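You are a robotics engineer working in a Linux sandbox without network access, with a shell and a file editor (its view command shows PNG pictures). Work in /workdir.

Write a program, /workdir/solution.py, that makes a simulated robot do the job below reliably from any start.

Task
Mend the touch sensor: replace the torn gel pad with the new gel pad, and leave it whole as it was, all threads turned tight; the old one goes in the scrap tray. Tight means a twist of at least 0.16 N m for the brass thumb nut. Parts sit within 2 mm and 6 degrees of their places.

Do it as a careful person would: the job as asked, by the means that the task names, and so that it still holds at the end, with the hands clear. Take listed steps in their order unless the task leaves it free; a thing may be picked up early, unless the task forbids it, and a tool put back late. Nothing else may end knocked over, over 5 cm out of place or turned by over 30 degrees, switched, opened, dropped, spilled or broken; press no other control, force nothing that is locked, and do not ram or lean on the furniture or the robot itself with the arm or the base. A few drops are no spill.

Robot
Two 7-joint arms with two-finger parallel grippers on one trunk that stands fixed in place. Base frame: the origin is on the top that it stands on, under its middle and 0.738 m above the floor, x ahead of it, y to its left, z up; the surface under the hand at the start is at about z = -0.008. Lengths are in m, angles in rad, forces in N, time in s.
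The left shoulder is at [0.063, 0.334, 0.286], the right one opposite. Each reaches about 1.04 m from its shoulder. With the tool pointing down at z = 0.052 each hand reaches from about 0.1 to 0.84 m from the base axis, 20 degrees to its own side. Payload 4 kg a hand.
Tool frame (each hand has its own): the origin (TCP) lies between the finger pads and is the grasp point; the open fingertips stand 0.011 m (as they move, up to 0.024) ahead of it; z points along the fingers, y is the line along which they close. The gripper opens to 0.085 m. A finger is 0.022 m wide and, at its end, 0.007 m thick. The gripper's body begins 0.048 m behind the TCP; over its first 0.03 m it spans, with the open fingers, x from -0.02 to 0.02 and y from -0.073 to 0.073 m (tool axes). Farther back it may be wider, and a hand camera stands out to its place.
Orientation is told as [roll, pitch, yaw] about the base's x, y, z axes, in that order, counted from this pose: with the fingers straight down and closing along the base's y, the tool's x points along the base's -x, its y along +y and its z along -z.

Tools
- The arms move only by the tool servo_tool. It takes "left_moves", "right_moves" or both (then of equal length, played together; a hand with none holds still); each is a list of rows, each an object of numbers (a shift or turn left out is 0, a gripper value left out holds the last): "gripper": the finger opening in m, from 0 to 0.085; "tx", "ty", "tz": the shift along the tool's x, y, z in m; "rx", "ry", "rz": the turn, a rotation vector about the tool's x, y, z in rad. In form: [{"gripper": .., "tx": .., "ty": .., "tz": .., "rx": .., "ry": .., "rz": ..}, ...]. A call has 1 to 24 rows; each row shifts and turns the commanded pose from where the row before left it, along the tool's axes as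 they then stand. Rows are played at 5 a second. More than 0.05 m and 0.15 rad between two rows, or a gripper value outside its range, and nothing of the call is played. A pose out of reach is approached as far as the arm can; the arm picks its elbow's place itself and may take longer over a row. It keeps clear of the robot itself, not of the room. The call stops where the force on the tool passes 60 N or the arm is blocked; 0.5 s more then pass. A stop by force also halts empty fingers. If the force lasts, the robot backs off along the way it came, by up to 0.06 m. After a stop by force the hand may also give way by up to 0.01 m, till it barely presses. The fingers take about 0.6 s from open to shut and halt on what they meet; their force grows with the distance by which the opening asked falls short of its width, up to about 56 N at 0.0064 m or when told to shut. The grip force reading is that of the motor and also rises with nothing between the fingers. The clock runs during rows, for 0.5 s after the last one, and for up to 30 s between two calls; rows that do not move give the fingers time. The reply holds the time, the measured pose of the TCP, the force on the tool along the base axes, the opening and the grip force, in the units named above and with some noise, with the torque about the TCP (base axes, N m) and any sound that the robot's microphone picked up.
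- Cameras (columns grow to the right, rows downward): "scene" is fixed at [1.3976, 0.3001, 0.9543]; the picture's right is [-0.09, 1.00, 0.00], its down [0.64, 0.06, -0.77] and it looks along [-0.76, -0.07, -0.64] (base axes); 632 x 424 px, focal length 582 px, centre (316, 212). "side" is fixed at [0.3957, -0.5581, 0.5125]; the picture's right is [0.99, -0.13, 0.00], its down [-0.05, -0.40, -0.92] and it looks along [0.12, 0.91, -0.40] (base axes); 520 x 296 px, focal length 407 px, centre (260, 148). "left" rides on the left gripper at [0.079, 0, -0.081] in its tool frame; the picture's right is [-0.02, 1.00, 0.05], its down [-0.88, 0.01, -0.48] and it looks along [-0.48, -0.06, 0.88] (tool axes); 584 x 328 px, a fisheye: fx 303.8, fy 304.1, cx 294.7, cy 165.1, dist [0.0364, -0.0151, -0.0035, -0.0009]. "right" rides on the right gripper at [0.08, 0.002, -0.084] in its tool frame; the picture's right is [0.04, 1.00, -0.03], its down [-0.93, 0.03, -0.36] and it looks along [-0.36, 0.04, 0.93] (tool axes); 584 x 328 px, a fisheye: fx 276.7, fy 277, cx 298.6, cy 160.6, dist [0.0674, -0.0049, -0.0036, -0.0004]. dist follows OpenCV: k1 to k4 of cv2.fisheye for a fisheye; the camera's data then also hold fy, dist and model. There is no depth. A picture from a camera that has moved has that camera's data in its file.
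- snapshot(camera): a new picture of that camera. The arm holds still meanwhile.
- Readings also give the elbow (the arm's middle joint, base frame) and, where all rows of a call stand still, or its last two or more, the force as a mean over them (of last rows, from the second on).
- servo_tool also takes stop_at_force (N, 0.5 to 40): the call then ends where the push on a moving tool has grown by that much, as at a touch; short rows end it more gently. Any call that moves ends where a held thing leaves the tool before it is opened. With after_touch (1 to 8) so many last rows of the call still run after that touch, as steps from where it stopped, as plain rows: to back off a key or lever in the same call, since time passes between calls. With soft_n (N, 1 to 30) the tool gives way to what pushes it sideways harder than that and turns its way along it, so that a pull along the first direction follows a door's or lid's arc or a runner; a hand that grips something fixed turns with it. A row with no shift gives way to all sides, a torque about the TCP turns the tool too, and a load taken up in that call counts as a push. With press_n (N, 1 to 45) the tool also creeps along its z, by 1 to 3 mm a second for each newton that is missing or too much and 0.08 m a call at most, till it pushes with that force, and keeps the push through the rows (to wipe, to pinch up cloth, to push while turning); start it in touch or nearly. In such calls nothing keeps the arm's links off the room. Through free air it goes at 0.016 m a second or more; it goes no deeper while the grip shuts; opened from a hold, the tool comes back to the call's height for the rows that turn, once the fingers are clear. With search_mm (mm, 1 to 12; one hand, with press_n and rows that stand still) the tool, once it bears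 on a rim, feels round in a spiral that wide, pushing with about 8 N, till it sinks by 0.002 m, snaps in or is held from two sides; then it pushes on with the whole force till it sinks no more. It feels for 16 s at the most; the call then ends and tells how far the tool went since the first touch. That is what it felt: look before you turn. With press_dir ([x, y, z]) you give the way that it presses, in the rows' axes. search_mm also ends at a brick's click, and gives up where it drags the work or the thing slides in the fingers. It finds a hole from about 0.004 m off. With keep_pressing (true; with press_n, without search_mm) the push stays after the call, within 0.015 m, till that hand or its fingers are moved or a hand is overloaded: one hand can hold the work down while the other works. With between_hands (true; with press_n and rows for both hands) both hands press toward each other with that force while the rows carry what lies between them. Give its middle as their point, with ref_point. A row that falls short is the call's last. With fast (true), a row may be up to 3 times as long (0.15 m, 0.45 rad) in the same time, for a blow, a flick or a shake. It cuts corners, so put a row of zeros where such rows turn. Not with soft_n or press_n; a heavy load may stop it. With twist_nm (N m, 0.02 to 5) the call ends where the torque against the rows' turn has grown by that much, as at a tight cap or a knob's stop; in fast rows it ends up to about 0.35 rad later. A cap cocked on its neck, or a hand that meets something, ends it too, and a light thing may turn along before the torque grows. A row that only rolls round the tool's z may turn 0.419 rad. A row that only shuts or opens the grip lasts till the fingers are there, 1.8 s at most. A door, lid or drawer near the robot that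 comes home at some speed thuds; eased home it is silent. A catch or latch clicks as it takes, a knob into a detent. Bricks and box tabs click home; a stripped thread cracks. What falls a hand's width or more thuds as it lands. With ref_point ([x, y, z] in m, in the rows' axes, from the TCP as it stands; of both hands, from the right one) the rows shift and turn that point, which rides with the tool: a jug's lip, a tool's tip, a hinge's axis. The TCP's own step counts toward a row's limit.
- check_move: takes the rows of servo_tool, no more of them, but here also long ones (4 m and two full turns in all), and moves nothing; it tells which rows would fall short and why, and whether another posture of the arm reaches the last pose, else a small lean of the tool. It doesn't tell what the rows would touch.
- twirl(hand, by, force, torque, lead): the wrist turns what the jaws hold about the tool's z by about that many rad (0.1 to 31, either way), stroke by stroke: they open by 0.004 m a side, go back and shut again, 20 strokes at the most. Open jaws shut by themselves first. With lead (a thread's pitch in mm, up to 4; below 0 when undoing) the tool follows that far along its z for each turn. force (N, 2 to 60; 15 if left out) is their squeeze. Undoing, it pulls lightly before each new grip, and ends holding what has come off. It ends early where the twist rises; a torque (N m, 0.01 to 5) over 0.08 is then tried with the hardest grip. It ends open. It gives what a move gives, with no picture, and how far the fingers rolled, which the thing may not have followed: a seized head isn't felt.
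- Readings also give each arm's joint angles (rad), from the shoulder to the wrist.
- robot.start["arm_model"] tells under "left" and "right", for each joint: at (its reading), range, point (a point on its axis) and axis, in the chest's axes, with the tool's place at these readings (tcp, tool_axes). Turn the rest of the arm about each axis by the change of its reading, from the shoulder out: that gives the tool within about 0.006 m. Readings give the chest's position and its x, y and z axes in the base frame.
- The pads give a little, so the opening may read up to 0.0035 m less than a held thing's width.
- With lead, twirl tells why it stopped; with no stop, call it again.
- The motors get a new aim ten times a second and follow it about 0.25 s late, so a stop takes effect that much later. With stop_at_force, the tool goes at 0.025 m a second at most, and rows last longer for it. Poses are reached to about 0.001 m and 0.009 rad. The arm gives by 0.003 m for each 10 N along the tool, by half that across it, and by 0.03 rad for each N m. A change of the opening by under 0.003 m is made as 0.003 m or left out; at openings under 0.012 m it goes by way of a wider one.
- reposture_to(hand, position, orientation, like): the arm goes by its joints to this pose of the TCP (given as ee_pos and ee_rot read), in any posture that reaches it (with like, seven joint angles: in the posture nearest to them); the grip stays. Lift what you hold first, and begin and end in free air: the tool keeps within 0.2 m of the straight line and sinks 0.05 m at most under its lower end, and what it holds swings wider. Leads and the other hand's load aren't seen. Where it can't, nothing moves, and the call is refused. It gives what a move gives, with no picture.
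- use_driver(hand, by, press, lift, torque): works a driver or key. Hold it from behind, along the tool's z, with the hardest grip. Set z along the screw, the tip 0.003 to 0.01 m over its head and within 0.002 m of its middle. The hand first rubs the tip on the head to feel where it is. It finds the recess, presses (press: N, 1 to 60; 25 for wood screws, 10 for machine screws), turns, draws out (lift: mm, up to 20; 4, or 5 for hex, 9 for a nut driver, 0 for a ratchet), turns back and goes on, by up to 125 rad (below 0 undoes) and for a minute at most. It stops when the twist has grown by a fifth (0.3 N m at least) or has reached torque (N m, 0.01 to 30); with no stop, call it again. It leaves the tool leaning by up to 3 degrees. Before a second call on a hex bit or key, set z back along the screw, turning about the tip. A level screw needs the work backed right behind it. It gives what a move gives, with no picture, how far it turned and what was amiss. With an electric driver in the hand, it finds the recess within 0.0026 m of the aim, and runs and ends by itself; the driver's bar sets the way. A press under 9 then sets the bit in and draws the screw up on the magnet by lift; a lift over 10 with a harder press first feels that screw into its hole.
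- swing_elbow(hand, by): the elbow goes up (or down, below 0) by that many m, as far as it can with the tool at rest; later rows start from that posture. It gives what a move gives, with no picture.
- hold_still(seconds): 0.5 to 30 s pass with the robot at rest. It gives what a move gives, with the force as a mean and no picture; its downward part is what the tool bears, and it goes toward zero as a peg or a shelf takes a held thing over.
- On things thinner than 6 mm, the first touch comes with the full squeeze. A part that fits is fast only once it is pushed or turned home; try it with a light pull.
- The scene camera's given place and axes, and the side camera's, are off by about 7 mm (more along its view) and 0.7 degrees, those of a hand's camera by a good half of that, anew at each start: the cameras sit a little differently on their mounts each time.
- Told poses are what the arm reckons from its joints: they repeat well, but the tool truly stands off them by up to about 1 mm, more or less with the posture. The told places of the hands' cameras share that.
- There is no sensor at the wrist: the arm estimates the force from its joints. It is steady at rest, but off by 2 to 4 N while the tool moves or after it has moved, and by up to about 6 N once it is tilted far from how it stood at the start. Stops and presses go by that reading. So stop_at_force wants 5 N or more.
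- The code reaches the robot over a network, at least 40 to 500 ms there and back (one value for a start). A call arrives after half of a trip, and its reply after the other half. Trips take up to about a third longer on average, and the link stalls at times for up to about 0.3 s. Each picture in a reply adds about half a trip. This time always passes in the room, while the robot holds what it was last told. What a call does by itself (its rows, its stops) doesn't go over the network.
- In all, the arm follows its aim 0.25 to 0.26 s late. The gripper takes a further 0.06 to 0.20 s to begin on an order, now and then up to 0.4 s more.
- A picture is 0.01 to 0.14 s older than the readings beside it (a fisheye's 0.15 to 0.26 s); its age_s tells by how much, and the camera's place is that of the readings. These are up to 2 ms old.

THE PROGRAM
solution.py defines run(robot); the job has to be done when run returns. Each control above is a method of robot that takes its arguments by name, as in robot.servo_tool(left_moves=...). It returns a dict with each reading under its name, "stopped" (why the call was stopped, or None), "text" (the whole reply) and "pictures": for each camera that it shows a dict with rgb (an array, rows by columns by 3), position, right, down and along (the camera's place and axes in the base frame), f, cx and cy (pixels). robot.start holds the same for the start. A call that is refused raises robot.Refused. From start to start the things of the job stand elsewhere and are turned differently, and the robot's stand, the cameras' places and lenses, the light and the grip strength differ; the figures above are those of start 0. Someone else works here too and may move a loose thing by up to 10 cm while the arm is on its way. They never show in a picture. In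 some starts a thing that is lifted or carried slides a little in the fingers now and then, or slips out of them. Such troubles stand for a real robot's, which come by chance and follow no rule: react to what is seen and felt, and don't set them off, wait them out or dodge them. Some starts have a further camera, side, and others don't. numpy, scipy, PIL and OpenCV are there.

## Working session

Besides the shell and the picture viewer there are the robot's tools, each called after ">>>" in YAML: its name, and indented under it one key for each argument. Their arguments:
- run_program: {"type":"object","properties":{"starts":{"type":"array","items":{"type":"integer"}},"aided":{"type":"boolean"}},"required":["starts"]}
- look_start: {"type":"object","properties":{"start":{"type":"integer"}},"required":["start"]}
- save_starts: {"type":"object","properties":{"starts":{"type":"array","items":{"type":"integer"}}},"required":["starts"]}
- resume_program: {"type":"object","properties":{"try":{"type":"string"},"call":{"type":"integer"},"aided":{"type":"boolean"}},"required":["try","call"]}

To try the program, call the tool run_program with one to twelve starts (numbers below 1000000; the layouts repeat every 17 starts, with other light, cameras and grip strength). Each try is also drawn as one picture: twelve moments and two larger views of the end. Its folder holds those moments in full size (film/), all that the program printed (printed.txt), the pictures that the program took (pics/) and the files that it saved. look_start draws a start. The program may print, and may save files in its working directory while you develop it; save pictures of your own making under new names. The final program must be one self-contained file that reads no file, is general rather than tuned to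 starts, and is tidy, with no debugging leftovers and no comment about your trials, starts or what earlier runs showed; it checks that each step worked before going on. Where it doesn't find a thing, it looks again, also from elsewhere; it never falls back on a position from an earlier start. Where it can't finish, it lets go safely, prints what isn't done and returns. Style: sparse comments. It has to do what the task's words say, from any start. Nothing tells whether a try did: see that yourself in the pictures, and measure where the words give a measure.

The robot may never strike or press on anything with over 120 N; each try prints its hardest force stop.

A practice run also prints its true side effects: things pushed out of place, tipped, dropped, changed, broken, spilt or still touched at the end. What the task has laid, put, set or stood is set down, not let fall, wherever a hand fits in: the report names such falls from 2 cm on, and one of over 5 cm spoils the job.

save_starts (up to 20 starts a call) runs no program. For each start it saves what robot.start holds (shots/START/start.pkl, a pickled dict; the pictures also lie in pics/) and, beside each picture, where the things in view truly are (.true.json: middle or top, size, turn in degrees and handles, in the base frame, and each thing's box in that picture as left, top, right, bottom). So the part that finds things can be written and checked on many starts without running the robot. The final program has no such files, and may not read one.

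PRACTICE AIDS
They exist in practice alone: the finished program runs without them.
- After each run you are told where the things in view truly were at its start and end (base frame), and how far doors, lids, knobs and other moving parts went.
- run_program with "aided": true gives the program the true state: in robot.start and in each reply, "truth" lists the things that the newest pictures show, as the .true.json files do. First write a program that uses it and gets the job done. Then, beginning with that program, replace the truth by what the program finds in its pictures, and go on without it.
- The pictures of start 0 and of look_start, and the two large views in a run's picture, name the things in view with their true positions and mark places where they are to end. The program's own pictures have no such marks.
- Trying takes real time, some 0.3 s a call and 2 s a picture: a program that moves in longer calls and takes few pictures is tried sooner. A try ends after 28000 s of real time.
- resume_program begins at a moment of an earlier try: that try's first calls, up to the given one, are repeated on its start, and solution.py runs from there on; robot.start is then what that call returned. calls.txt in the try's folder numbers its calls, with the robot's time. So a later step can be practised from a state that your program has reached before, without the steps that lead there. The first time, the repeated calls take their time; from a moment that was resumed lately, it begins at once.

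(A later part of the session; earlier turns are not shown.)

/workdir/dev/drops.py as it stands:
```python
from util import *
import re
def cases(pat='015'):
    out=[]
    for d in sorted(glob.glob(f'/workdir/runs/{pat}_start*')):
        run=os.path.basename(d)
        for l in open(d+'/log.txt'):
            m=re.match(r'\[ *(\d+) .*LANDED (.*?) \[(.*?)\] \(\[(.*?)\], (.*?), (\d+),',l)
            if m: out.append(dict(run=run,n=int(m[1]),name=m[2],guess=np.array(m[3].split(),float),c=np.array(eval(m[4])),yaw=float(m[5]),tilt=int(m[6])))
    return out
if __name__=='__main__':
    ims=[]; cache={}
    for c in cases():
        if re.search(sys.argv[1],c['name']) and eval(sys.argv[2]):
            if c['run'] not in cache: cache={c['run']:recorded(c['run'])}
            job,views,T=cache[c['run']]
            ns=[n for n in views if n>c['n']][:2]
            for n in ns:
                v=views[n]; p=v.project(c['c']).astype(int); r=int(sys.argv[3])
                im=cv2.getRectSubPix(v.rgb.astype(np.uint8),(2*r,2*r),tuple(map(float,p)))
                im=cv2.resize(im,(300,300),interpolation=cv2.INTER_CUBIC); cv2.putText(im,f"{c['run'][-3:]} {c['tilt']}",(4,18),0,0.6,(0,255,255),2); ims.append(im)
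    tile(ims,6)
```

```bash
cd /workdir && ls dev && cat dev/build.py dev/tail.py dev/util.py dev/ed.py; ls; ls runs 2>/dev/null | tail -3
```

```text
build.py
calls.py
drop1.py
drop2.py
drops.py
e1.py
e2.py
e3.py
ed.py
lint.py
m1.py
m2.py
m3.py
m4.py
m5.py
mkslip.py
mont.py
moved.py
nutcalls.py
only_survey.py
s1
show.py
stats.py
t1.py
t10.py
t11.py
t2.py
t3.py
t4.py
t5.py
t6.py
t7.py
t8.py
t9.py
tables.py
tail.py
util.py
x1.py
x2.py
x3.py
x4.py
x5.py
x6.py
xlib.py
import glob,sys,re
s=''.join(open(f).read() for f in sorted(glob.glob('/workdir/src/*.py')))
if 'final' in sys.argv:
    s=''.join(l for l in s.splitlines(True) if not l.lstrip().startswith('note('))
else:
    s+=open('/workdir/dev/tail.py').read()
    for f in sys.argv[1:]: s+=open(f).read()
compile(s,'solution.py','exec')
open('/workdir/solution.py','w').write(s); print(len(s.splitlines()),'lines')


# ---- development harness
import time as _time, pickle as _pickle, traceback as _tb, builtins as _bi
np.set_printoptions(precision=4, suppress=True, linewidth=250)
_T0 = _time.time(); _LIMIT = 2600; _LOG = []; _REC = [None]
def note(*a):
    if len(a) == 1 and not isinstance(a[0], str):
        if not a[0]: return
        a = a[0]
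    r = _REC[0]
    _LOG.append((f"[{r.n:3d} {r.t:6.1f}] " if r else "") + " ".join(("%.4f" % x if isinstance(x, float) else str(x)) for x in a).replace("\n", " | ").replace("np.float64", "").replace("array", ""))
def print(*a):
    note("!!", *a); _bi.print(*a)
def dump(job, views):
    g = job.table.grid; acc = np.zeros((*g.shape[:2], 3)); n = np.zeros(g.shape[:2])
    for v in views:
        s = v.sees(g); acc += colours_at(v, v.project(g)) * s[..., None]; n += s
    im = acc / np.maximum(n, 1)[..., None]; im[job.table.mask, 2] += 80
    cv2.imwrite("table.png", np.uint8(np.clip(im, 0, 255))[::-1, :, ::-1])
class _Rec:
    def __init__(s, robot):
        s.r, s.n, s.t, s.calls = robot, 0, 0.0, []
        s.start, s.Refused = robot.start, robot.Refused
        s.keep("start", {}, robot.start)
    def keep(s, name, k, d):
        d = dict(d); d["pictures"] = {c: {**{a: b for a, b in p.items() if a != "rgb"}, "png": cv2.imencode(".png", np.asarray(p["rgb"], np.uint8))[1].tobytes()} for c, p in (d.get("pictures") or {}).items()}
        s.calls.append((name, k, d))
    def __getattr__(s, name):
        def call(**k):
            if _time.time() - _T0 > _LIMIT: raise RuntimeError("out of time")
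            d = getattr(s.r, name)(**k); s.n += 1; s.t = d.get("t", s.t); s.keep(name, k, d)
            if "heard" in d.get("text", ""): note("   HEARD", d["text"].split("heard")[-1][:40])
            return d
        return call
_run = run
def run(robot):
    r = _REC[0] = _Rec(robot)
    try: _run(r)
    except Exception: print(_tb.format_exc()[-900:])
    _bi.print("wall", round(_time.time() - _T0))
    open("log.txt", "w").write("\n".join(_LOG) + "\n"); _pickle.dump(r.calls, open("rec.pkl", "wb"))
import json,glob,sys,os,pickle,time
import numpy as np
from PIL import Image
np.set_printoptions(precision=4,suppress=True,linewidth=200)
for f in sorted(glob.glob('/workdir/src/*.py')): exec(compile(open(f).read(),f,'exec'))
def loadpic(f):
    p=json.load(open(f[:-4]+'.json')); p['rgb']=np.array(Image.open(f).convert('RGB')); return p
def tile(ims,n,out='/tmp/a.png'):
    h=max(i.shape[0] for i in ims); w=max(i.shape[1] for i in ims)
    W=np.zeros((h*((len(ims)+n-1)//n),w*n,3),np.uint8)
    for k,i in enumerate(ims):
        if i.ndim==2: i=np.dstack([i]*3)
        W[h*(k//n):h*(k//n)+i.shape[0],w*(k%n):w*(k%n)+i.shape[1]]=np.clip(i,0,255)
    Image.fromarray(W).save(out)
def draw(view,items,zoom=2,crop=None):
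    im=cv2.resize(view.rgb.astype(np.uint8),None,fx=zoom,fy=zoom,interpolation=cv2.INTER_CUBIC); allp=[]
    for part,pose,others in items:
        i,px,n=outline(view,part,pose,others); allp.append(px)
        for p in px: cv2.circle(im,tuple(np.round(((p+0.5)*zoom-0.5)*16).astype(int)),12,(255,0,255),-1,cv2.LINE_AA,4)
    if crop:
        c=(view.project(items[0][1][:3,3])*zoom).astype(int)
        x=int(np.clip(c[0]-crop//2,0,im.shape[1]-crop)); y=int(np.clip(c[1]-crop//2,0,max(0,im.shape[0]-crop))); im=im[y:y+crop,x:x+crop]
    return im
class FakeArm:
    def __init__(s,start,hand):
        s.fix=np.eye(4); s.gap=0.085
        T=frame(start[hand+'_ee_pos'],Rotation.from_euler('xyz',start[hand+'_ee_rot']).as_rotvec())@FINGERS_DOWN
        s.mount=inv(T)@View(start['pictures'][hand]).told
    def view(s,f,gap=0.085):
        p=loadpic(f); s.pose=View(p).told@inv(s.mount); s.gap=gap; v=View(p,s); v.tool=s.pose; return v
def truth(s):
    T={}
    for f in glob.glob(f'/workdir/shots/{s%17}/pics/*.true.json'):
        for t in json.load(open(f))['things']:
            if 'centre' in t: T[t['name']]=t
    return T

QUIET=[False]
def note(*a):
    if len(a)==1 and not isinstance(a[0],str):
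        if not a[0]: return
        a=a[0]
    if not QUIET[0]: print(" ".join(("%.4f"%x if isinstance(x,float) else str(x)) for x in a).replace("np.float64","").replace("array","").replace("\n"," | "))
def dump(*a): pass
class End(Exception): pass
def unpack(d):
    d=dict(d); d['pictures']={c:{**p,'rgb':cv2.imdecode(np.frombuffer(p['png'],np.uint8),1)} for c,p in d['pictures'].items()}; return d
class Replay:
    class Refused(Exception): pass
    def __init__(s,run,stop=10**9):
        s.calls=pickle.load(open(f'/workdir/runs/{run}/rec.pkl','rb')); s.start=unpack(s.calls[0][2]); s.n=0; s.stop=stop
    def __getattr__(s,name):
        def call(**k):
            s.n+=1
            if s.n>=len(s.calls) or s.n>s.stop or s.calls[s.n][0]!=name: raise End(f'{s.n} {name}')
            return unpack(s.calls[s.n][2])
        return call
def recorded(run):
    """job (nothing done yet), {call: view}, truth"""
    r=Replay(run); job=Repair(r); views={}; T={}
    for n,(name,k,d) in enumerate(r.calls):
        for t in d.get('truth') or []:
            if 'centre' in t: T.setdefault(t['name'],t)
        if name=='snapshot' and k['camera'] in('left','right'):
            job.arm=job.arms[k['camera']=='right']; v=views[n]=View(unpack(d)['pictures'][k['camera']],job.arm); v.tool=job.arm.pose; v.gap=job.arm.gap; v.truth=[t for t in d.get('truth') or [] if 'centre' in t]
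        elif 'left_ee_pos' in d:
            for a in job.arms: a.read(d)
    return job,views,T
def replay(run,stop=10**9,quiet=True):
    """re-run the present program on a recording; gives the job"""
    jobs=[]; old=Repair.__init__
    def init(s,r): old(s,r); jobs.append(s)
    Repair.__init__=init; QUIET[0]=quiet
    try: globals()['run'](Replay(run,stop))
    except End as e: print('replay ended',e)
    Repair.__init__=old; QUIET[0]=False
    return jobs[0]
class F:
    def __init__(s,n): s.p='/workdir/src/'+n; s.s=open(s.p).read()
    def r(s,a,b):
        assert s.s.count(a)==1,(s.s.count(a),a); s.s=s.s.replace(a,b); s.w(); return s
    def cut(s,a,b,new=''):
        i=s.s.index(a); j=s.s.index(b,i+1); old=s.s[i:j]; s.s=s.s[:i]+new+s.s[j:]; s.w(); return old
    def w(s): open(s.p,'w').write(s.s)
dev
pics
runs
shots
solution.py
src
start0
018_start141
018_start142
018_start143
```

```bash
cd /workdir && cat dev/drop1.py dev/drop2.py dev/stats.py dev/t8.py dev/moved.py
```

```text
# ---- dev only: drop each part once on its way, and take pictures of where it lands
class _Drop:
    def __init__(s, r):
        s.r, s.start, s.Refused, s.armed = r, r.start, r.Refused, False
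        s.rng = np.random.default_rng(int(np.asarray(r.start["pictures"]["scene"]["rgb"]).sum()))
    def __getattr__(s, name):
        return getattr(s.r, name)
    def servo_tool(s, **k):
        key = next(a for a in k if "moves" in a); rows = k[key]
        side = np.cumsum([np.hypot(r.get("tx", 0), r.get("ty", 0)) for r in rows])
        if not s.armed or side[-1] < 0.03 or s.job.held is None:
            return s.r.servo_tool(**k)
        if s.at > side[-1]:
            s.at -= side[-1]
            if len(rows) > 14: return s.r.servo_tool(**k)
            s.at = side[-1] * s.rng.uniform(0.3, 1)
        i = int(np.searchsorted(side, s.at)); w = float(s.job.held.width)
        rows = [dict(r) for r in rows[:i + 3]]; rows[i]["gripper"] = w + 0.008
        s.armed = False; note("DROP at row", i, round(float(side[i]), 3))
        s.r.servo_tool(**{key: rows})
        d = dict(s.r.servo_tool(**{key: [{"gripper": w - 0.011}]})); d["stopped"] = "the held thing left the tool (test)"
        return d
    def arm(s):
        s.armed, s.at = True, s.rng.uniform(0.0, 0.15)
def _run(robot):
    d = _Drop(robot); job = d.job = Repair(d)
    job.survey(); job.take_off(job.hood)
    known = []
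    for part in [*job.nuts, job.plate, job.ring, job.torn, job.new, job.hood]:
        note("=== drop", part.name)
        goals, put = (job.seats, job.put_on_seat) if part in (job.new, job.hood) else (job.free_spots, job.put_aside)
        try:
            if part in (job.new, job.hood) and not job.confirm(part, part.pose): job.find(part, part.pose[:3, 3])
            grasp = job.plan(part, goals(part)); job.inspect(part, grasp); job.pick(part, grasp); d.arm(); put(part); continue
        except (Trouble, Lost, TypeError, ValueError) as e:
            print(e); job.free_hand()
        name = "brass thumb nut" if part.kind == "nut" else part.name
        def seen():
            return [t for t in robot.calls[-1][2].get("truth") or [] if t["name"] == name and "centre" in t
                    and not any(norm(np.subtract(t["centre"], k)) < 0.004 for k in known)
                    and not (part is job.nuts[0] and norm(np.subtract(t["centre"][:2], job.nuts[1].seat[:2, 3])) < 0.003)]
        found = None
        for v in itertools.chain(job.looks(part.pose[:3, 3], 0.3, 0, 1.2), job.looks(part.pose[:3, 3], 0.45, -1.2)):
            found = (seen() or [found])[0]
        if not found:
            robot.snapshot(camera="scene"); found = (seen() or [None])[0]
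        print("LANDED", part.name, part.pose[:3, 3], found and (found["centre"], found["yaw"], found["tilt"], round(found["centre"][2] - job.ground, 3), apply(inv(job.base.pose), found["centre"])[:2]))
        if found:
            c = np.array(found["centre"]); known.append(c)
            part.pose = level(c - part.size * UP / 2, np.radians(found["yaw"]))
            list(job.looks(c, 0.2, (-0.7, 0.05), (0.7, 0.05), (1.9, 0.05)))
import sys,glob,re
pat=sys.argv[1]; want=sys.argv[2]
for d in sorted(glob.glob(f'/workdir/runs/{pat}_start*'),key=lambda s:int(s.split('start')[1])):
    cur=None; out={}
    for l in open(d+'/log.txt'):
        b=l[l.index(']')+1:].strip()
        if b.startswith('=== bring'): cur=b[10:]; out.setdefault(cur,[]); continue
        if cur is None: continue
        num=re.findall(r'-?\d+\.?\d*',b)
        if b.startswith('touch at'): out[cur].append('t%.1f'%float(num[0]))
        elif b.startswith('in hand'): out[cur].append('h(%s %.1f %.1f)'%(max(map(float,num[:3])),float(num[3]),float(num[4])))
        elif b.startswith('press'): out[cur].append('P'+num[0]+('!' if 'sank' in b else ''))
        elif b.startswith('twirl'): out[cur].append('w%.0f'%float(re.findall(r': (-?\d+\.?\d*)',b)[-1])+('T' if 'twist' in b else 'O' if 'come off' in b else ''))
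        elif b.startswith('inspect'): out[cur].append('i(%s %s %s %s)'%(max(map(float,num[:3])),*num[6:9]))
        elif b.startswith('HEARD'): out[cur].append(b.split(':')[1].strip()[:5])
        elif b.startswith('pull'): out[cur].append('up%.0f'%float(num[0]))
        elif b.startswith('!!') and 'mended' not in b: out[cur].append('!!'+b.split(':')[-1][:22])
    for k,v in out.items():
        if re.search(want,k): print(d.split('start')[1],k[:12],' '.join(v))
# offline: sightings + confirm on the recorded drops
from drops import *
def prepared(run):
    job,views,T=recorded(run); L=open(f'/workdir/runs/{run}/log.txt').read().split('\n')
    l=[x for x in L if '] sensor' in x][-1]; v=[float(x) for x in re.findall(r'-?\d+\.\d*(?:e-?\d+)?',l.split('sensor')[1])]
    job.arm.fix[:]=frame(v[5:8],v[8:11]); job.set_sensor(level(v[:3],np.radians(v[3])),v[4])
    n0=int([x for x in L if '=== bring' in x][0][1:4]); ns=sorted(views); sv=[views[n] for n in ns[:3]+[n for n in ns if n<=n0][-2:]]
    QUIET[0]=True; job.spot_tray(sv); QUIET[0]=False
    t=T['new gel pad']; job.new.pose=level([*t['centre'][:2],job.ground],np.radians(t['yaw']))
    job.table=Table(sv,job.base.pose,job.solids()); return job,views
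def update(job,views,n,c):
    by={p.name:p for p in job.parts}; part=by[c['name']]; nuts=[]
    for m in sorted(views):
        if m>n+8: break
        for t in views[m].truth:
            p=by.get(t['name'])
            if t['name']=='brass thumb nut' and m>=n-12:
                if norm(np.subtract(t['centre'],c['c']))>0.01 and all(norm(np.subtract(t['centre'],x))>0.01 for x in nuts): nuts.append(t['centre'])
            elif p:
                p.pose=level(np.array(t['centre'])-p.middle,np.radians(t['yaw']))
                if norm((p.pose-p.seat)[:3,3])<0.003: p.pose=p.seat
    for p,x in zip([p for p in job.nuts if p is not part],nuts+[[2,2,0]]*2):
        p.pose=level(np.array(x)-p.middle)
    part.pose=level(c['guess']); return part
if __name__=='__main__':
    last=None; ims=[]
    for c in cases():
        if not(re.search(sys.argv[1],c['name']) and eval(sys.argv[2])) or c['c'][2]<-0.1: continue
        if c['run']!=last: job,views=prepared(c['run']); last=c['run']
        part=update(job,views,c['n'],c); far=[views[n] for n in sorted(views) if n<=c['n']][-3:]; near=[views[n] for n in sorted(views) if n>c['n']][:2]
        QUIET[0]=len(sys.argv)<5; t0=time.time(); ranks=[]; start=None
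        for v in far:
            S=job.sightings(v,part,c['guess']); r=[k for k,T in enumerate(S) if norm((apply(T,part.middle)-c['c'])[:2])<0.02]
            ranks.append(r[0] if r else None)
            if r: start=S[r[0]]; break
        t1=time.time(); job.looks=lambda *a:near
        ok=job.confirm(part,start if start is not None else level(c['c']-part.middle)); e=apply(part.pose,part.middle)-c['c']
        print(c['run'][-3:],c['name'],c['tilt'],'ranks',ranks,'confirm',ok,np.round(e/MM,1),round(np.degrees(tilt_of(part.pose))),[round(float(agreement(v,part,part.pose,job.solids(part))),2) for v in near],'%.0f+%.0fs'%(t1-t0,time.time()-t1),flush=True)
        dt=abs(np.degrees(tilt_of(part.pose))-c['tilt'])
        if not ok or norm(e)>0.004 or min(dt,abs(180-c['tilt']-np.degrees(tilt_of(part.pose))) if part.kind in('plate','ring') else 999)>10:
            if not ok: part.pose=level(c['c']-part.middle)
            ims+=[cv2.resize(draw(v,[(part,part.pose,job.solids(part))],3,300 if part.size[0]<0.06 else 750),(300,300)) for v in near]
    if ims: tile(ims,6,sys.argv[3])
# when did things move in truth, other than by being carried; and any contact reports
from util import *
for d in sorted(glob.glob(f'/workdir/runs/{sys.argv[1]}*'),key=lambda s:int(s.split('start')[1])):
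    run=os.path.basename(d); r=Replay(run); last={}
    steps=[(int(l[1:l.index(' ',2) if l[1]!=' ' else 4]),l.split('bring')[1].strip()) for l in open(d+'/log.txt') if '=== bring' in l]
    for n,(name,k,x) in enumerate(r.calls):
        for l in x['text'].split('\n'):
            if 'leant' in l or 'blocked' in l or 'passed' in l: print(run,n,name,l[:150])
        for t in x.get('truth') or []:
            if 'centre' not in t or 'nut' in t['name']: continue
            c=np.array(t['centre']); p=last.get(t['name'])
            if p and (norm(c-p[1])>0.0035):
                act=[s for i,(m,s) in enumerate(steps) if m<=n and (i+1==len(steps) or steps[i+1][0]>p[0])]
                if not any(t['name'] in a for a in act) or (c[2]<0.04 and p[1][2]<0.04): print(run,t['name'],p[0],'->',n,p[1],c,p[2],t['yaw'],act[-2:])
            last[t['name']]=(n,c,t['yaw'])
```

```bash
cd /workdir/dev && python3 moved.py 018; python3 moved.py 016; python3 stats.py 018 nut | cut -c1-170 | head -60
```

```text
018_start129 clamp plate 149 -> 150 [0.665 0.325 0.024] [0.666 0.325 0.   ] 52.0 52.0 ['clamp plate put_aside']
018_start129 light ring 167 -> 168 [0.396 0.07  0.024] [0.396 0.07  0.   ] -38.0 -38.0 ['light ring put_aside']
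018_start129 new gel pad 206 -> 207 [0.527 0.596 0.009] [0.527 0.596 0.038] 78.0 78.0 ['new gel pad put_on_seat']
018_start129 light ring 227 -> 228 [0.396 0.071 0.   ] [0.396 0.071 0.03 ] -38.0 -38.0 ['light ring put_on_seat']
018_start129 clamp plate 247 -> 248 [0.666 0.326 0.   ] [0.666 0.325 0.03 ] 52.0 52.0 ['clamp plate put_on_seat']
018_start130 clamp plate 153 -> 154 [ 0.306 -0.044  0.026] [ 0.306 -0.045  0.002] 44.0 44.0 ['clamp plate put_aside']
018_start130 light ring 171 -> 172 [ 0.381 -0.329  0.027] [ 0.382 -0.329  0.003] -47.0 -47.0 ['light ring put_aside']
018_start130 torn gel pad 214 -> 215 [0.217 0.001 0.033] [0.217 0.001 0.011] 43.0 43.0 ['torn gel pad put_in_tray']
018_start130 torn gel pad 258 -> 259 [0.218 0.001 0.035] [0.218 0.002 0.01 ] 43.0 43.0 ['torn gel pad put_in_tray']
018_start130 torn gel pad 301 -> 302 [0.217 0.001 0.033] [0.217 0.002 0.011] 43.0 43.0 ['torn gel pad put_in_tray']
018_start130 torn gel pad 345 -> 346 [0.217 0.002 0.035] [0.218 0.002 0.01 ] 43.0 43.0 ['torn gel pad put_in_tray']
018_start130 torn gel pad 388 -> 389 [0.217 0.002 0.035] [0.218 0.002 0.01 ] 43.0 43.0 ['torn gel pad put_in_tray']
018_start130 torn gel pad 432 -> 433 [0.217 0.001 0.034] [0.218 0.001 0.011] 43.0 43.0 ['torn gel pad put_in_tray']
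018_start130 torn gel pad 476 -> 477 [0.217 0.001 0.035] [0.217 0.002 0.01 ] 44.0 44.0 ['torn gel pad put_in_tray']
018_start130 torn gel pad 519 -> 520 [0.217 0.002 0.035] [0.218 0.002 0.01 ] 44.0 44.0 ['torn gel pad put_in_tray']
018_start130 torn gel pad 563 -> 564 [0.217 0.002 0.036] [0.217 0.002 0.01 ] 43.0 43.0 ['torn gel pad put_in_tray']
018_start130 torn gel pad 606 -> 607 [0.217 0.001 0.034] [0.218 0.001 0.011] 43.0 43.0 ['torn gel pad put_in_tray']
018_start130 torn gel pad 650 -> 651 [0.217 0.001 0.035] [0.217 0.002 0.01 ] 44.0 44.0 ['torn gel pad put_in_tray']
018_start130 torn gel pad 694 -> 695 [0.218 0.002 0.035] [0.219 0.002 0.01 ] 44.0 44.0 ['torn gel pad put_in_tray']
018_start130 torn gel pad 737 -> 738 [0.217 0.002 0.035] [0.217 0.002 0.01 ] 44.0 44.0 ['torn gel pad put_in_tray']
018_start130 torn gel pad 780 -> 781 [0.217 0.001 0.033] [0.217 0.002 0.011] 44.0 44.0 ['torn gel pad put_in_tray']
018_start131 clamp plate 170 -> 171 [0.657 0.182 0.022] [ 0.658  0.182 -0.002] 40.0 40.0 ['clamp plate put_aside']
018_start131 light ring 188 -> 189 [0.373 0.017 0.023] [ 0.373  0.017 -0.001] -50.0 -50.0 ['light ring put_aside']
018_start131 new gel pad 227 -> 228 [0.595 0.458 0.007] [0.594 0.457 0.037] -108.0 -108.0 ['new gel pad put_on_seat']
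018_start131 light ring 249 -> 250 [ 0.372  0.016 -0.001] [0.372 0.016 0.029] -50.0 -50.0 ['light ring put_on_seat']
018_start131 clamp plate 269 -> 270 [ 0.658  0.182 -0.002] [0.658 0.182 0.028] 40.0 40.0 ['clamp plate put_on_seat']
018_start132 clamp plate 152 -> 153 [0.37  0.101 0.024] [0.37  0.101 0.   ] -45.0 -45.0 ['clamp plate put_aside']
018_start132 light ring 171 -> 172 [0.67  0.581 0.025] [0.67  0.581 0.001] 0.0 0.0 ['light ring put_aside']
018_start132 new gel pad 211 -> 212 [0.711 0.489 0.009] [0.711 0.489 0.038] 81.0 81.0 ['new gel pad put_on_seat']
018_start132 light ring 234 -> 235 [0.67  0.581 0.001] [0.67  0.581 0.031] 0.0 0.0 ['light ring put_on_seat']
018_start132 clamp plate 255 -> 256 [0.37  0.101 0.   ] [0.37  0.101 0.031] -45.0 -45.0 ['clamp plate put_on_seat']
018_start136 clamp plate 166 -> 192 [ 0.27  -0.016  0.017] [ 0.252 -0.018 -0.004] -64.0 -86.0 ['clamp plate put_aside']
018_start136 clamp plate 192 -> 193 [ 0.252 -0.018 -0.004] [ 0.252 -0.019  0.026] -86.0 -86.0 ['clamp plate put_aside']
018_start136 clamp plate 194 -> 195 [ 0.252 -0.019  0.026] [ 0.303 -0.003  0.021] -86.0 -50.0 ['clamp plate put_aside']
018_start136 clamp plate 195 -> 196 [ 0.303 -0.003  0.021] [ 0.303 -0.003 -0.004] -50.0 -50.0 ['clamp plate put_aside']
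018_start136 light ring 214 -> 215 [0.648 0.357 0.022] [ 0.648  0.357 -0.003] -50.0 -50.0 ['light ring put_aside']
018_start136 new gel pad 254 -> 255 [0.598 0.289 0.004] [0.597 0.289 0.035] -59.0 -59.0 ['new gel pad put_on_seat']
018_start136 light ring 277 -> 278 [ 0.648  0.357 -0.003] [0.648 0.358 0.027] -50.0 -50.0 ['light ring put_on_seat']
018_start136 clamp plate 298 -> 299 [ 0.303 -0.003 -0.004] [ 0.303 -0.004  0.026] -50.0 -50.0 ['clamp plate put_on_seat']
018_start137 clamp plate 149 -> 150 [0.643 0.225 0.022] [ 0.644  0.225 -0.001] 48.0 49.0 ['clamp plate put_aside']
018_start137 light ring 167 -> 168 [0.329 0.164 0.023] [ 0.329  0.164 -0.001] 48.0 48.0 ['light ring put_aside']
018_start137 new gel pad 208 -> 209 [0.652 0.484 0.007] [0.652 0.485 0.037] 101.0 101.0 ['new gel pad put_on_seat']
018_start137 light ring 231 -> 232 [ 0.329  0.164 -0.001] [0.329 0.164 0.029] 48.0 48.0 ['light ring put_on_seat']
018_start137 clamp plate 251 -> 252 [ 0.644  0.225 -0.001] [0.644 0.226 0.029] 49.0 49.0 ['clamp plate put_on_seat']
018_start138 dust hood 145 -> 146 [0.312 0.01  0.032] [0.27  0.089 0.032] 130.0 132.0 ['clamp plate put_aside']
018_start138 scrap tray 153 -> 154 [ 0.271 -0.175  0.011] [ 0.269 -0.18   0.011] 157.0 155.0 ['clamp plate put_aside']
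018_start138 clamp plate 154 -> 155 [ 0.329 -0.152  0.031] [ 0.335 -0.136  0.022] 97.0 99.0 ['clamp plate put_aside']
018_start138 180 servo_tool stopped in row 5 (left hand): the force on the tool passed its limit at 74 N (the readings are from after the stop); the commanded pose is now the mea
018_start138 183 servo_tool stopped in row 5 (left hand): the force on the tool passed its limit at 66 N (the readings are from after the stop); the commanded pose is now the mea
018_start139 clamp plate 163 -> 164 [0.664 0.419 0.02 ] [ 0.664  0.419 -0.004] -49.0 -49.0 ['clamp plate put_aside']
018_start139 light ring 267 -> 268 [0.259 0.043 0.021] [ 0.259  0.044 -0.004] 41.0 41.0 ['light ring put_aside']
018_start140 clamp plate 159 -> 160 [0.56  0.215 0.02 ] [ 0.562  0.215 -0.004] 46.0 46.0 ['clamp plate put_aside']
018_start140 light ring 177 -> 178 [0.65  0.32  0.021] [ 0.651  0.32  -0.003] 1.0 1.0 ['light ring put_aside']
018_start140 new gel pad 217 -> 218 [0.601 0.404 0.004] [0.602 0.404 0.034] 54.0 54.0 ['new gel pad put_on_seat']
018_start140 light ring 237 -> 238 [ 0.651  0.32  -0.004] [0.651 0.321 0.027] 1.0 1.0 ['light ring put_on_seat']
018_start140 clamp plate 257 -> 258 [ 0.56   0.215 -0.004] [0.56  0.216 0.027] 46.0 46.0 ['clamp plate put_on_seat']
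018_start141 clamp plate 163 -> 164 [0.627 0.345 0.024] [ 0.628  0.346 -0.002] 47.0 47.0 ['clamp plate put_aside']
018_start141 light ring 180 -> 181 [0.432 0.436 0.024] [ 0.432  0.435 -0.001] 47.0 47.0 ['light ring put_aside']
018_start141 new gel pad 221 -> 222 [0.549 0.465 0.007] [0.55  0.465 0.037] 112.0 112.0 ['new gel pad put_on_seat']
018_start141 new gel pad 230 -> 231 [0.552 0.435 0.019] [0.552 0.435 0.008] -178.0 -178.0 ['new gel pad put_on_seat']
018_start141 new gel pad 249 -> 250 [0.552 0.435 0.006] [0.552 0.435 0.037] -178.0 -178.0 ['new gel pad put_on_seat']
018_start141 new gel pad 263 -> 264 [0.552 0.435 0.029] [0.552 0.434 0.007] -178.0 -178.0 ['new gel pad put_on_seat']
018_start141 new gel pad 282 -> 283 [0.552 0.434 0.007] [0.552 0.434 0.036] -179.0 -179.0 ['new gel pad put_on_seat']
018_start141 light ring 304 -> 305 [ 0.433  0.435 -0.001] [0.433 0.434 0.03 ] 47.0 47.0 ['light ring put_on_seat']
018_start141 clamp plate 324 -> 325 [ 0.628  0.345 -0.002] [0.627 0.345 0.028] 47.0 47.0 ['clamp plate put_on_seat']
018_start142 clamp plate 152 -> 153 [0.361 0.207 0.023] [ 0.362  0.208 -0.001] 42.0 42.0 ['clamp plate put_aside']
018_start142 light ring 170 -> 171 [0.557 0.088 0.024] [ 0.558  0.088 -0.001] -48.0 -49.0 ['light ring put_aside']
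018_start142 new gel pad 209 -> 210 [0.672 0.23  0.006] [0.672 0.229 0.037] -131.0 -131.0 ['new gel pad put_on_seat']
018_start142 light ring 230 -> 231 [ 0.558  0.088 -0.001] [0.558 0.088 0.029] -49.0 -49.0 ['light ring put_on_seat']
018_start142 clamp plate 250 -> 251 [ 0.362  0.207 -0.001] [0.362 0.208 0.029] 42.0 42.0 ['clamp plate put_on_seat']
018_start143 clamp plate 160 -> 161 [0.639 0.222 0.026] [0.64  0.222 0.002] 51.0 52.0 ['clamp plate put_aside']
018_start143 light ring 179 -> 180 [0.55  0.462 0.027] [0.55  0.462 0.002] 51.0 52.0 ['light ring put_aside']
018_start143 light ring 240 -> 241 [0.55  0.463 0.002] [0.55  0.462 0.033] 52.0 52.0 ['light ring put_on_seat']
018_start143 clamp plate 260 -> 261 [0.64  0.222 0.002] [0.64  0.222 0.032] 51.0 51.0 ['clamp plate put_on_seat']
016_start124 clamp plate 151 -> 152 [0.566 0.24  0.023] [ 0.567  0.239 -0.002] 47.0 47.0 ['clamp plate put_aside']
016_start124 light ring 169 -> 170 [0.642 0.36  0.024] [ 0.643  0.36  -0.001] 47.0 47.0 ['light ring put_aside']
016_start124 new gel pad 210 -> 211 [0.549 0.465 0.006] [0.549 0.465 0.036] 112.0 112.0 ['new gel pad put_on_seat']
016_start124 light ring 233 -> 234 [ 0.642  0.359 -0.001] [0.642 0.36  0.03 ] 47.0 47.0 ['light ring put_on_seat']
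016_start124 clamp plate 254 -> 255 [ 0.567  0.239 -0.002] [0.567 0.239 0.028] 47.0 47.0 ['clamp plate put_on_seat']
016_start124 dust hood 333 -> 334 [0.177 0.029 0.029] [0.196 0.074 0.029] -88.0 -87.0 ['dust hood put_on_seat']
016_start124 dust hood 334 -> 335 [0.196 0.074 0.029] [0.205 0.098 0.029] -87.0 -87.0 ['dust hood put_on_seat']
016_start125 clamp plate 149 -> 150 [0.556 0.388 0.023] [ 0.557  0.388 -0.001] -4.0 -4.0 ['clamp plate put_aside']
016_start125 light ring 168 -> 169 [0.661 0.343 0.024] [ 0.663  0.341 -0.001] 41.0 41.0 ['light ring put_aside']
016_start125 new gel pad 208 -> 209 [0.671 0.23  0.006] [0.671 0.23  0.036] -131.0 -131.0 ['new gel pad put_on_seat']
016_start125 light ring 227 -> 228 [ 0.663  0.341 -0.001] [0.662 0.342 0.03 ] 41.0 41.0 ['light ring put_on_seat']
016_start125 clamp plate 247 -> 248 [ 0.557  0.388 -0.001] [0.558 0.388 0.029] -4.0 -4.0 ['clamp plate put_on_seat']
016_start126 clamp plate 148 -> 149 [0.639 0.223 0.026] [0.64  0.222 0.002] 51.0 51.0 ['clamp plate put_aside']
016_start126 light ring 166 -> 167 [0.565 0.477 0.027] [0.565 0.477 0.002] 51.0 51.0 ['light ring put_aside']
016_start126 new gel pad 203 -> 204 [0.622 0.4   0.01 ] [0.674 0.319 0.01 ] 143.0 142.0 ['new gel pad put_on_seat']
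016_start126 new gel pad 244 -> 245 [0.609 0.388 0.033] [0.61  0.388 0.01 ] -174.0 -174.0 ['new gel pad put_on_seat']
016_start126 light ring 286 -> 287 [0.565 0.477 0.002] [0.564 0.477 0.032] 51.0 51.0 ['light ring put_on_seat']
016_start126 clamp plate 306 -> 307 [0.639 0.222 0.002] [0.639 0.222 0.031] 51.0 51.0 ['clamp plate put_on_seat']
016_start127 clamp plate 168 -> 169 [0.427 0.467 0.023] [ 0.428  0.468 -0.001] 51.0 51.0 ['clamp plate put_aside']
016_start127 light ring 187 -> 188 [0.591 0.603 0.024] [0.591 0.602 0.   ] 6.0 6.0 ['light ring put_aside']
016_start127 new gel pad 227 -> 228 [0.727 0.504 0.007] [0.727 0.503 0.037] -15.0 -15.0 ['new gel pad put_on_seat']
016_start127 new gel pad 235 -> 236 [0.501 0.542 0.027] [0.502 0.543 0.007] 51.0 51.0 ['new gel pad put_on_seat']
016_start127 new gel pad 255 -> 256 [0.502 0.543 0.007] [0.502 0.543 0.038] 51.0 51.0 ['new gel pad put_on_seat']
016_start127 light ring 275 -> 276 [0.591 0.603 0.   ] [0.592 0.603 0.03 ] 6.0 6.0 ['light ring put_on_seat']
016_start127 clamp plate 295 -> 296 [ 0.428  0.467 -0.001] [0.428 0.467 0.03 ] 51.0 51.0 ['clamp plate put_on_seat']
016_start128 clamp plate 163 -> 164 [0.306 0.03  0.019] [ 0.306  0.03  -0.005] -49.0 -49.0 ['clamp plate put_aside']
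016_start128 light ring 183 -> 184 [0.335 0.164 0.019] [ 0.336  0.164 -0.005] -49.0 -49.0 ['light ring put_aside']
016_start128 new gel pad 216 -> 217 [0.776 0.507 0.002] [0.712 0.451 0.002] -173.0 -172.0 ['new gel pad put_on_seat']
016_start128 new gel pad 241 -> 242 [0.71  0.449 0.002] [0.71  0.449 0.032] -172.0 -172.0 ['new gel pad put_on_seat']
016_start128 light ring 264 -> 265 [ 0.336  0.164 -0.005] [0.336 0.164 0.026] -49.0 -49.0 ['light ring put_on_seat']
016_start128 clamp plate 287 -> 288 [ 0.305  0.03  -0.005] [0.305 0.031 0.024] -49.0 -49.0 ['clamp plate put_on_seat']
016_start131 clamp plate 166 -> 167 [0.658 0.182 0.022] [ 0.658  0.182 -0.002] 40.0 40.0 ['clamp plate put_aside']
016_start131 light ring 184 -> 185 [0.402 0.001 0.023] [ 0.403  0.001 -0.001] -50.0 -50.0 ['light ring put_aside']
016_start131 new gel pad 223 -> 224 [0.595 0.458 0.007] [0.595 0.457 0.037] -108.0 -108.0 ['new gel pad put_on_seat']
016_start131 light ring 245 -> 246 [ 0.403  0.001 -0.001] [0.403 0.001 0.029] -50.0 -50.0 ['light ring put_on_seat']
016_start131 clamp plate 265 -> 266 [ 0.658  0.182 -0.002] [0.657 0.182 0.029] 40.0 40.0 ['clamp plate put_on_seat']
016_start133 clamp plate 155 -> 156 [0.529 0.096 0.026] [0.529 0.096 0.001] 45.0 45.0 ['clamp plate put_aside']
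016_start133 light ring 173 -> 174 [ 0.379 -0.023  0.025] [ 0.38  -0.023  0.001] 0.0 -1.0 ['light ring put_aside']
016_start133 new gel pad 214 -> 215 [0.715 0.313 0.009] [0.716 0.314 0.039] -67.0 -67.0 ['new gel pad put_on_seat']
016_start133 light ring 235 -> 236 [ 0.379 -0.024  0.001] [ 0.38  -0.024  0.032] 0.0 0.0 ['light ring put_on_seat']
016_start133 clamp plate 256 -> 257 [0.529 0.096 0.001] [0.529 0.096 0.031] 45.0 45.0 ['clamp plate put_on_seat']
016_start134 clamp plate 160 -> 161 [-0.036  0.17   0.02 ] [-0.036  0.171 -0.004] 96.0 96.0 ['clamp plate put_aside']
016_start134 light ring 183 -> 184 [0.234 0.29  0.021] [ 0.234  0.291 -0.004] 141.0 141.0 ['light ring put_aside']
016_start134 new gel pad 222 -> 223 [0.107 0.213 0.004] [0.108 0.211 0.034] -75.0 -75.0 ['new gel pad put_on_seat']
016_start134 new gel pad 224 -> 225 [0.108 0.211 0.033] [0.144 0.199 0.028] -75.0 -83.0 ['new gel pad put_on_seat']
016_start134 new gel pad 225 -> 226 [0.144 0.199 0.028] [0.145 0.2   0.006] -83.0 -83.0 ['new gel pad put_on_seat']
016_start134 new gel pad 248 -> 249 [0.144 0.199 0.004] [0.144 0.199 0.034] -83.0 -83.0 ['new gel pad put_on_seat']
016_start134 light ring 271 -> 272 [ 0.233  0.29  -0.004] [0.233 0.29  0.026] 142.0 142.0 ['light ring put_on_seat']
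016_start134 clamp plate 293 -> 294 [-0.036  0.17  -0.004] [-0.036  0.17   0.026] 96.0 96.0 ['clamp plate put_on_seat']
016_start135 clamp plate 151 -> 152 [0.645 0.45  0.026] [0.646 0.45  0.002] -3.0 -4.0 ['clamp plate put_aside']
016_start135 light ring 170 -> 171 [0.316 0.12  0.026] [0.317 0.119 0.002] -48.0 -48.0 ['light ring put_aside']
016_start135 new gel pad 206 -> 207 [0.666 0.185 0.009] [0.737 0.213 0.009] -118.0 -118.0 ['new gel pad put_on_seat']
016_start135 new gel pad 207 -> 208 [0.737 0.213 0.009] [0.753 0.219 0.009] -118.0 -117.0 ['new gel pad put_on_seat']
016_start135 new gel pad 234 -> 235 [0.753 0.219 0.009] [0.752 0.219 0.039] -117.0 -117.0 ['new gel pad put_on_seat']
016_start135 light ring 255 -> 256 [0.317 0.119 0.002] [0.317 0.12  0.032] -48.0 -48.0 ['light ring put_on_seat']
016_start135 clamp plate 276 -> 277 [0.646 0.451 0.002] [0.645 0.45  0.031] -4.0 -4.0 ['clamp plate put_on_seat']
129 first thumb  i(0.89 0. 0. 0.6) w-16 w-13 up0 w-13O up30 t3.1 t3.1 i(0.94 0.1 -0.3 0.)
129 second thumb i(0.93 0. 0. 1.8) w-16 w-13O up30 t0.0 i(0.95 0.6 0.4 0.)
129 second thumb i(0.94 0.1 0.1 0.) h(0.96 0.2 -0.3) t5.7 w5 w12 w12 w8T i(0.85 -0. 0. -0.1)
129 first thumb  i(0.91 0.1 0.4 0.) h(0.87 -0.5 0.2) t5.8 w5 w12 w12 w8T i(0.94 0. 0. -0.2)
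130 first thumb  i(0.94 0. -0. 0.3) w-17 w-9O up31 t0.8 i(0.93 -0. 0.2 0.)
130 second thumb i(0.94 0. 0. -0.1) w-14 w-13 up0 w-6O up30 t4.5 t4.5 i(0.93 0.5 0.1 0.)
131 first thumb  i(0.94 0. 0. 0.4) w-16 w-13 up0 w-13 up0 w-3O up30 t0.5 i(0.92 0.6 0.2 0.)
131 second thumb i(0.92 0. 0. 0.5) w-16 w-13 up0 w-13 up0 w-5 up4 up30 t1.6 t1.6 i(0.93 0.8 0.1 0.)
131 second thumb i(0.96 -0. 0. 0.) h(0.96 0.3 -0.2) t6.2 w5 w12 w12 w12 w0T i(0.91 0. 0. -0.2)
131 first thumb  i(0.93 -0.2 -0.2 0.) h(0.95 0.3 1.2) t6.2 w5 w12 w12 w12T i(0.95 0. -0. 0.3)
132 first thumb  i(0.97 0. 0. 2.4) w-16 w-13O up30 t1.2 t1.2 i(0.92 0.8 -0.3 0.)
132 second thumb i(0.96 0. -0. -0.3) w-13 w-13 up0 w-13O up30 t4.7 t4.7 i(0.93 1.2 -0.3 0.)
132 second thumb i(0.93 -0.3 0. 0.) h(0.96 0.4 -0.2) t5.7 w5 w12 w12 w7T i(0.96 0. -0. 0.)
132 first thumb  i(0.92 0.2 0.3 0.) h(0.9 -0.3 0.6) t5.5 w5 w12 w12 w7T i(0.94 0. 0. 0.8)
136 first thumb  i(0.94 -0. 0. 0.7) w-16 w-13 up0 w-13 up0 w-3O up30 t0.5 i(0.87 0.2 0. 0.)
136 second thumb i(0.94 0. 0. 0.3) w-16 w-13 up0 w-13O up31 t2.0 t2.0 i(0.91 0.2 -0.1 0.)
136 second thumb i(0.88 -0.1 0.1 0.) h(0.98 0.7 -0.9) t6.4 t6.4 P12 w5 w12 w12 w12 w1T i(0.98 0. 0. -0.1)
136 first thumb  i(0.9 -0.2 0. 0.) h(0.94 0.5 -0.7) t6.8 t6.8 P12 w5 w12 w12 w12 w1T i(0.95 -0. -0. 0.6)
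137 first thumb  i(0.95 -0. 0. 1.3) w-16 w-13O up29 t1.7 t1.7 i(0.94 0.2 0. 0.)
137 second thumb i(0.95 -0. -0. 0.6) w-16 w-13O up30 t1.8 t1.8 i(0.91 0.3 -0. 0.)
137 second thumb i(0.93 -0.1 0. 0.) h(0.95 -0.3 0.1) t4.5 w5 w12 w12 w1T i(0.9 -0. -0. 0.)
137 first thumb  i(0.94 0.2 0.1 0.) h(0.91 0.6 -0.5) t4.5 w5 w12 w12 w2T i(0.97 -0. 0. 0.1)
138 first thumb  i(0.98 -0. 0. 0.1) w-16 w-13 up0 w-6O up29 t0.9 i(0.94 -0.2 0.1 0.)
138 second thumb i(0.98 -0. -0. 0.2) w-16 w-13 up0 w-9O up30 t4.0 t4.1 i(0.96 0.1 -0.1 0.)
139 first thumb  i(0.97 0. 0. 1.9) w-15 w-13O up30 t1.6 t1.6 i(0.98 1.4 -0.3 0.)
139 second thumb i(0.95 0. 0. 0.4) w-15 w-13 up0 w-9O up30 t3.9 t3.9 i(0.94 1.1 -0.5 0.)
140 first thumb  i(0.92 0. -0. -0.) w-16 w-13 up0 w-13O up30 t4.1 t4.1 i(0.92 1.1 -0.5 0.)
140 second thumb i(0.94 -0. 0. 1.) w-16 w-13 up0 w-9O up29 t2.2 t2.2 i(0.9 0.7 -0.3 0.)
140 second thumb i(0.95 -0.2 0. 0.) !! the fingers missed it i(0.92 -0.4 0.2 0.) h(0.96 1.0 -0.5) t5.7 t5.7 P12 w5 w12 w12 w12 w1T i(0.98 0. 0. -0.3)
140 first thumb  i(0.9 -0. 0.2 0.) h(0.87 0.7 -0.4) t5.5 w5 w12 w12 w12 w1T i(0.94 0. -0. -0.2)
141 first thumb  i(0.94 0. 0. 0.2) w-16 w-13 up0 w-13 up0 w-6O up30 t1.4 t1.4 i(0.9 0.6 0.1 0.)
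141 second thumb i(0.93 0. 0. 1.1) w-16 w-13 up0 w-9O up30 t2.1 t2.1 i(0.85 -0.3 -0.1 0.)
141 second thumb i(0.86 0.6 0.2 0.) h(0.88 0.5 -0.4) t6.4 t6.4 P12! w5 w12 w12 w12 w2T i(0.92 0. 0. -0.2)
141 first thumb  i(0.92 0.2 -0. 0.) h(0.91 0.4 -0.4) t6.5 t6.5 P12! w5 w12 w12 w12 w2T i(0.91 0. 0. 0.1)
142 first thumb  i(0.94 0. 0. 1.3) w-16 w-9O up29 t1.5 t1.7 i(0.96 0.3 -0.1 0.)
142 second thumb i(0.9 -0. 0. 0.2) w-16 w-13 up0 w-6O up30 t4.0 t4.0 i(0.94 0. -0. 0.)
142 second thumb i(0.93 -0.1 -0.2 0.) h(0.98 0.5 -0.2) t3.9 w5 w12 w12 w5T i(0.97 0. 0. -0.8)
142 first thumb  i(0.97 -0.1 0. 0.) h(0.94 0.6 -0.6) t4.4 w5 w12 w12 w5T i(0.92 0. 0. -0.2)
143 first thumb  i(0.95 0. -0. 1.5) w-16 w-13 up0 w-13O up30 t2.5 t2.5 i(0.95 0.1 0.2 0.)
143 second thumb i(0.91 0. 0. 1.3) w-16 w-13 up0 w-6O up31 t1.1 t1.1 i(0.95 0.6 0.4 0.)
143 second thumb i(0.93 -0.2 0.1 0.) h(0.87 0.9 -0.5) t6.7 t6.7 P12! w5 w12 w12 w12 w3T i(0.96 0. 0. -1.1)
143 first thumb  i(0.94 0.4 0.1 0.) h(0.89 -0.3 0.3) t6.8 t7.0 P12! w5 w12 w12 w12 w3T i(0.95 0. -0. 0.1)
```

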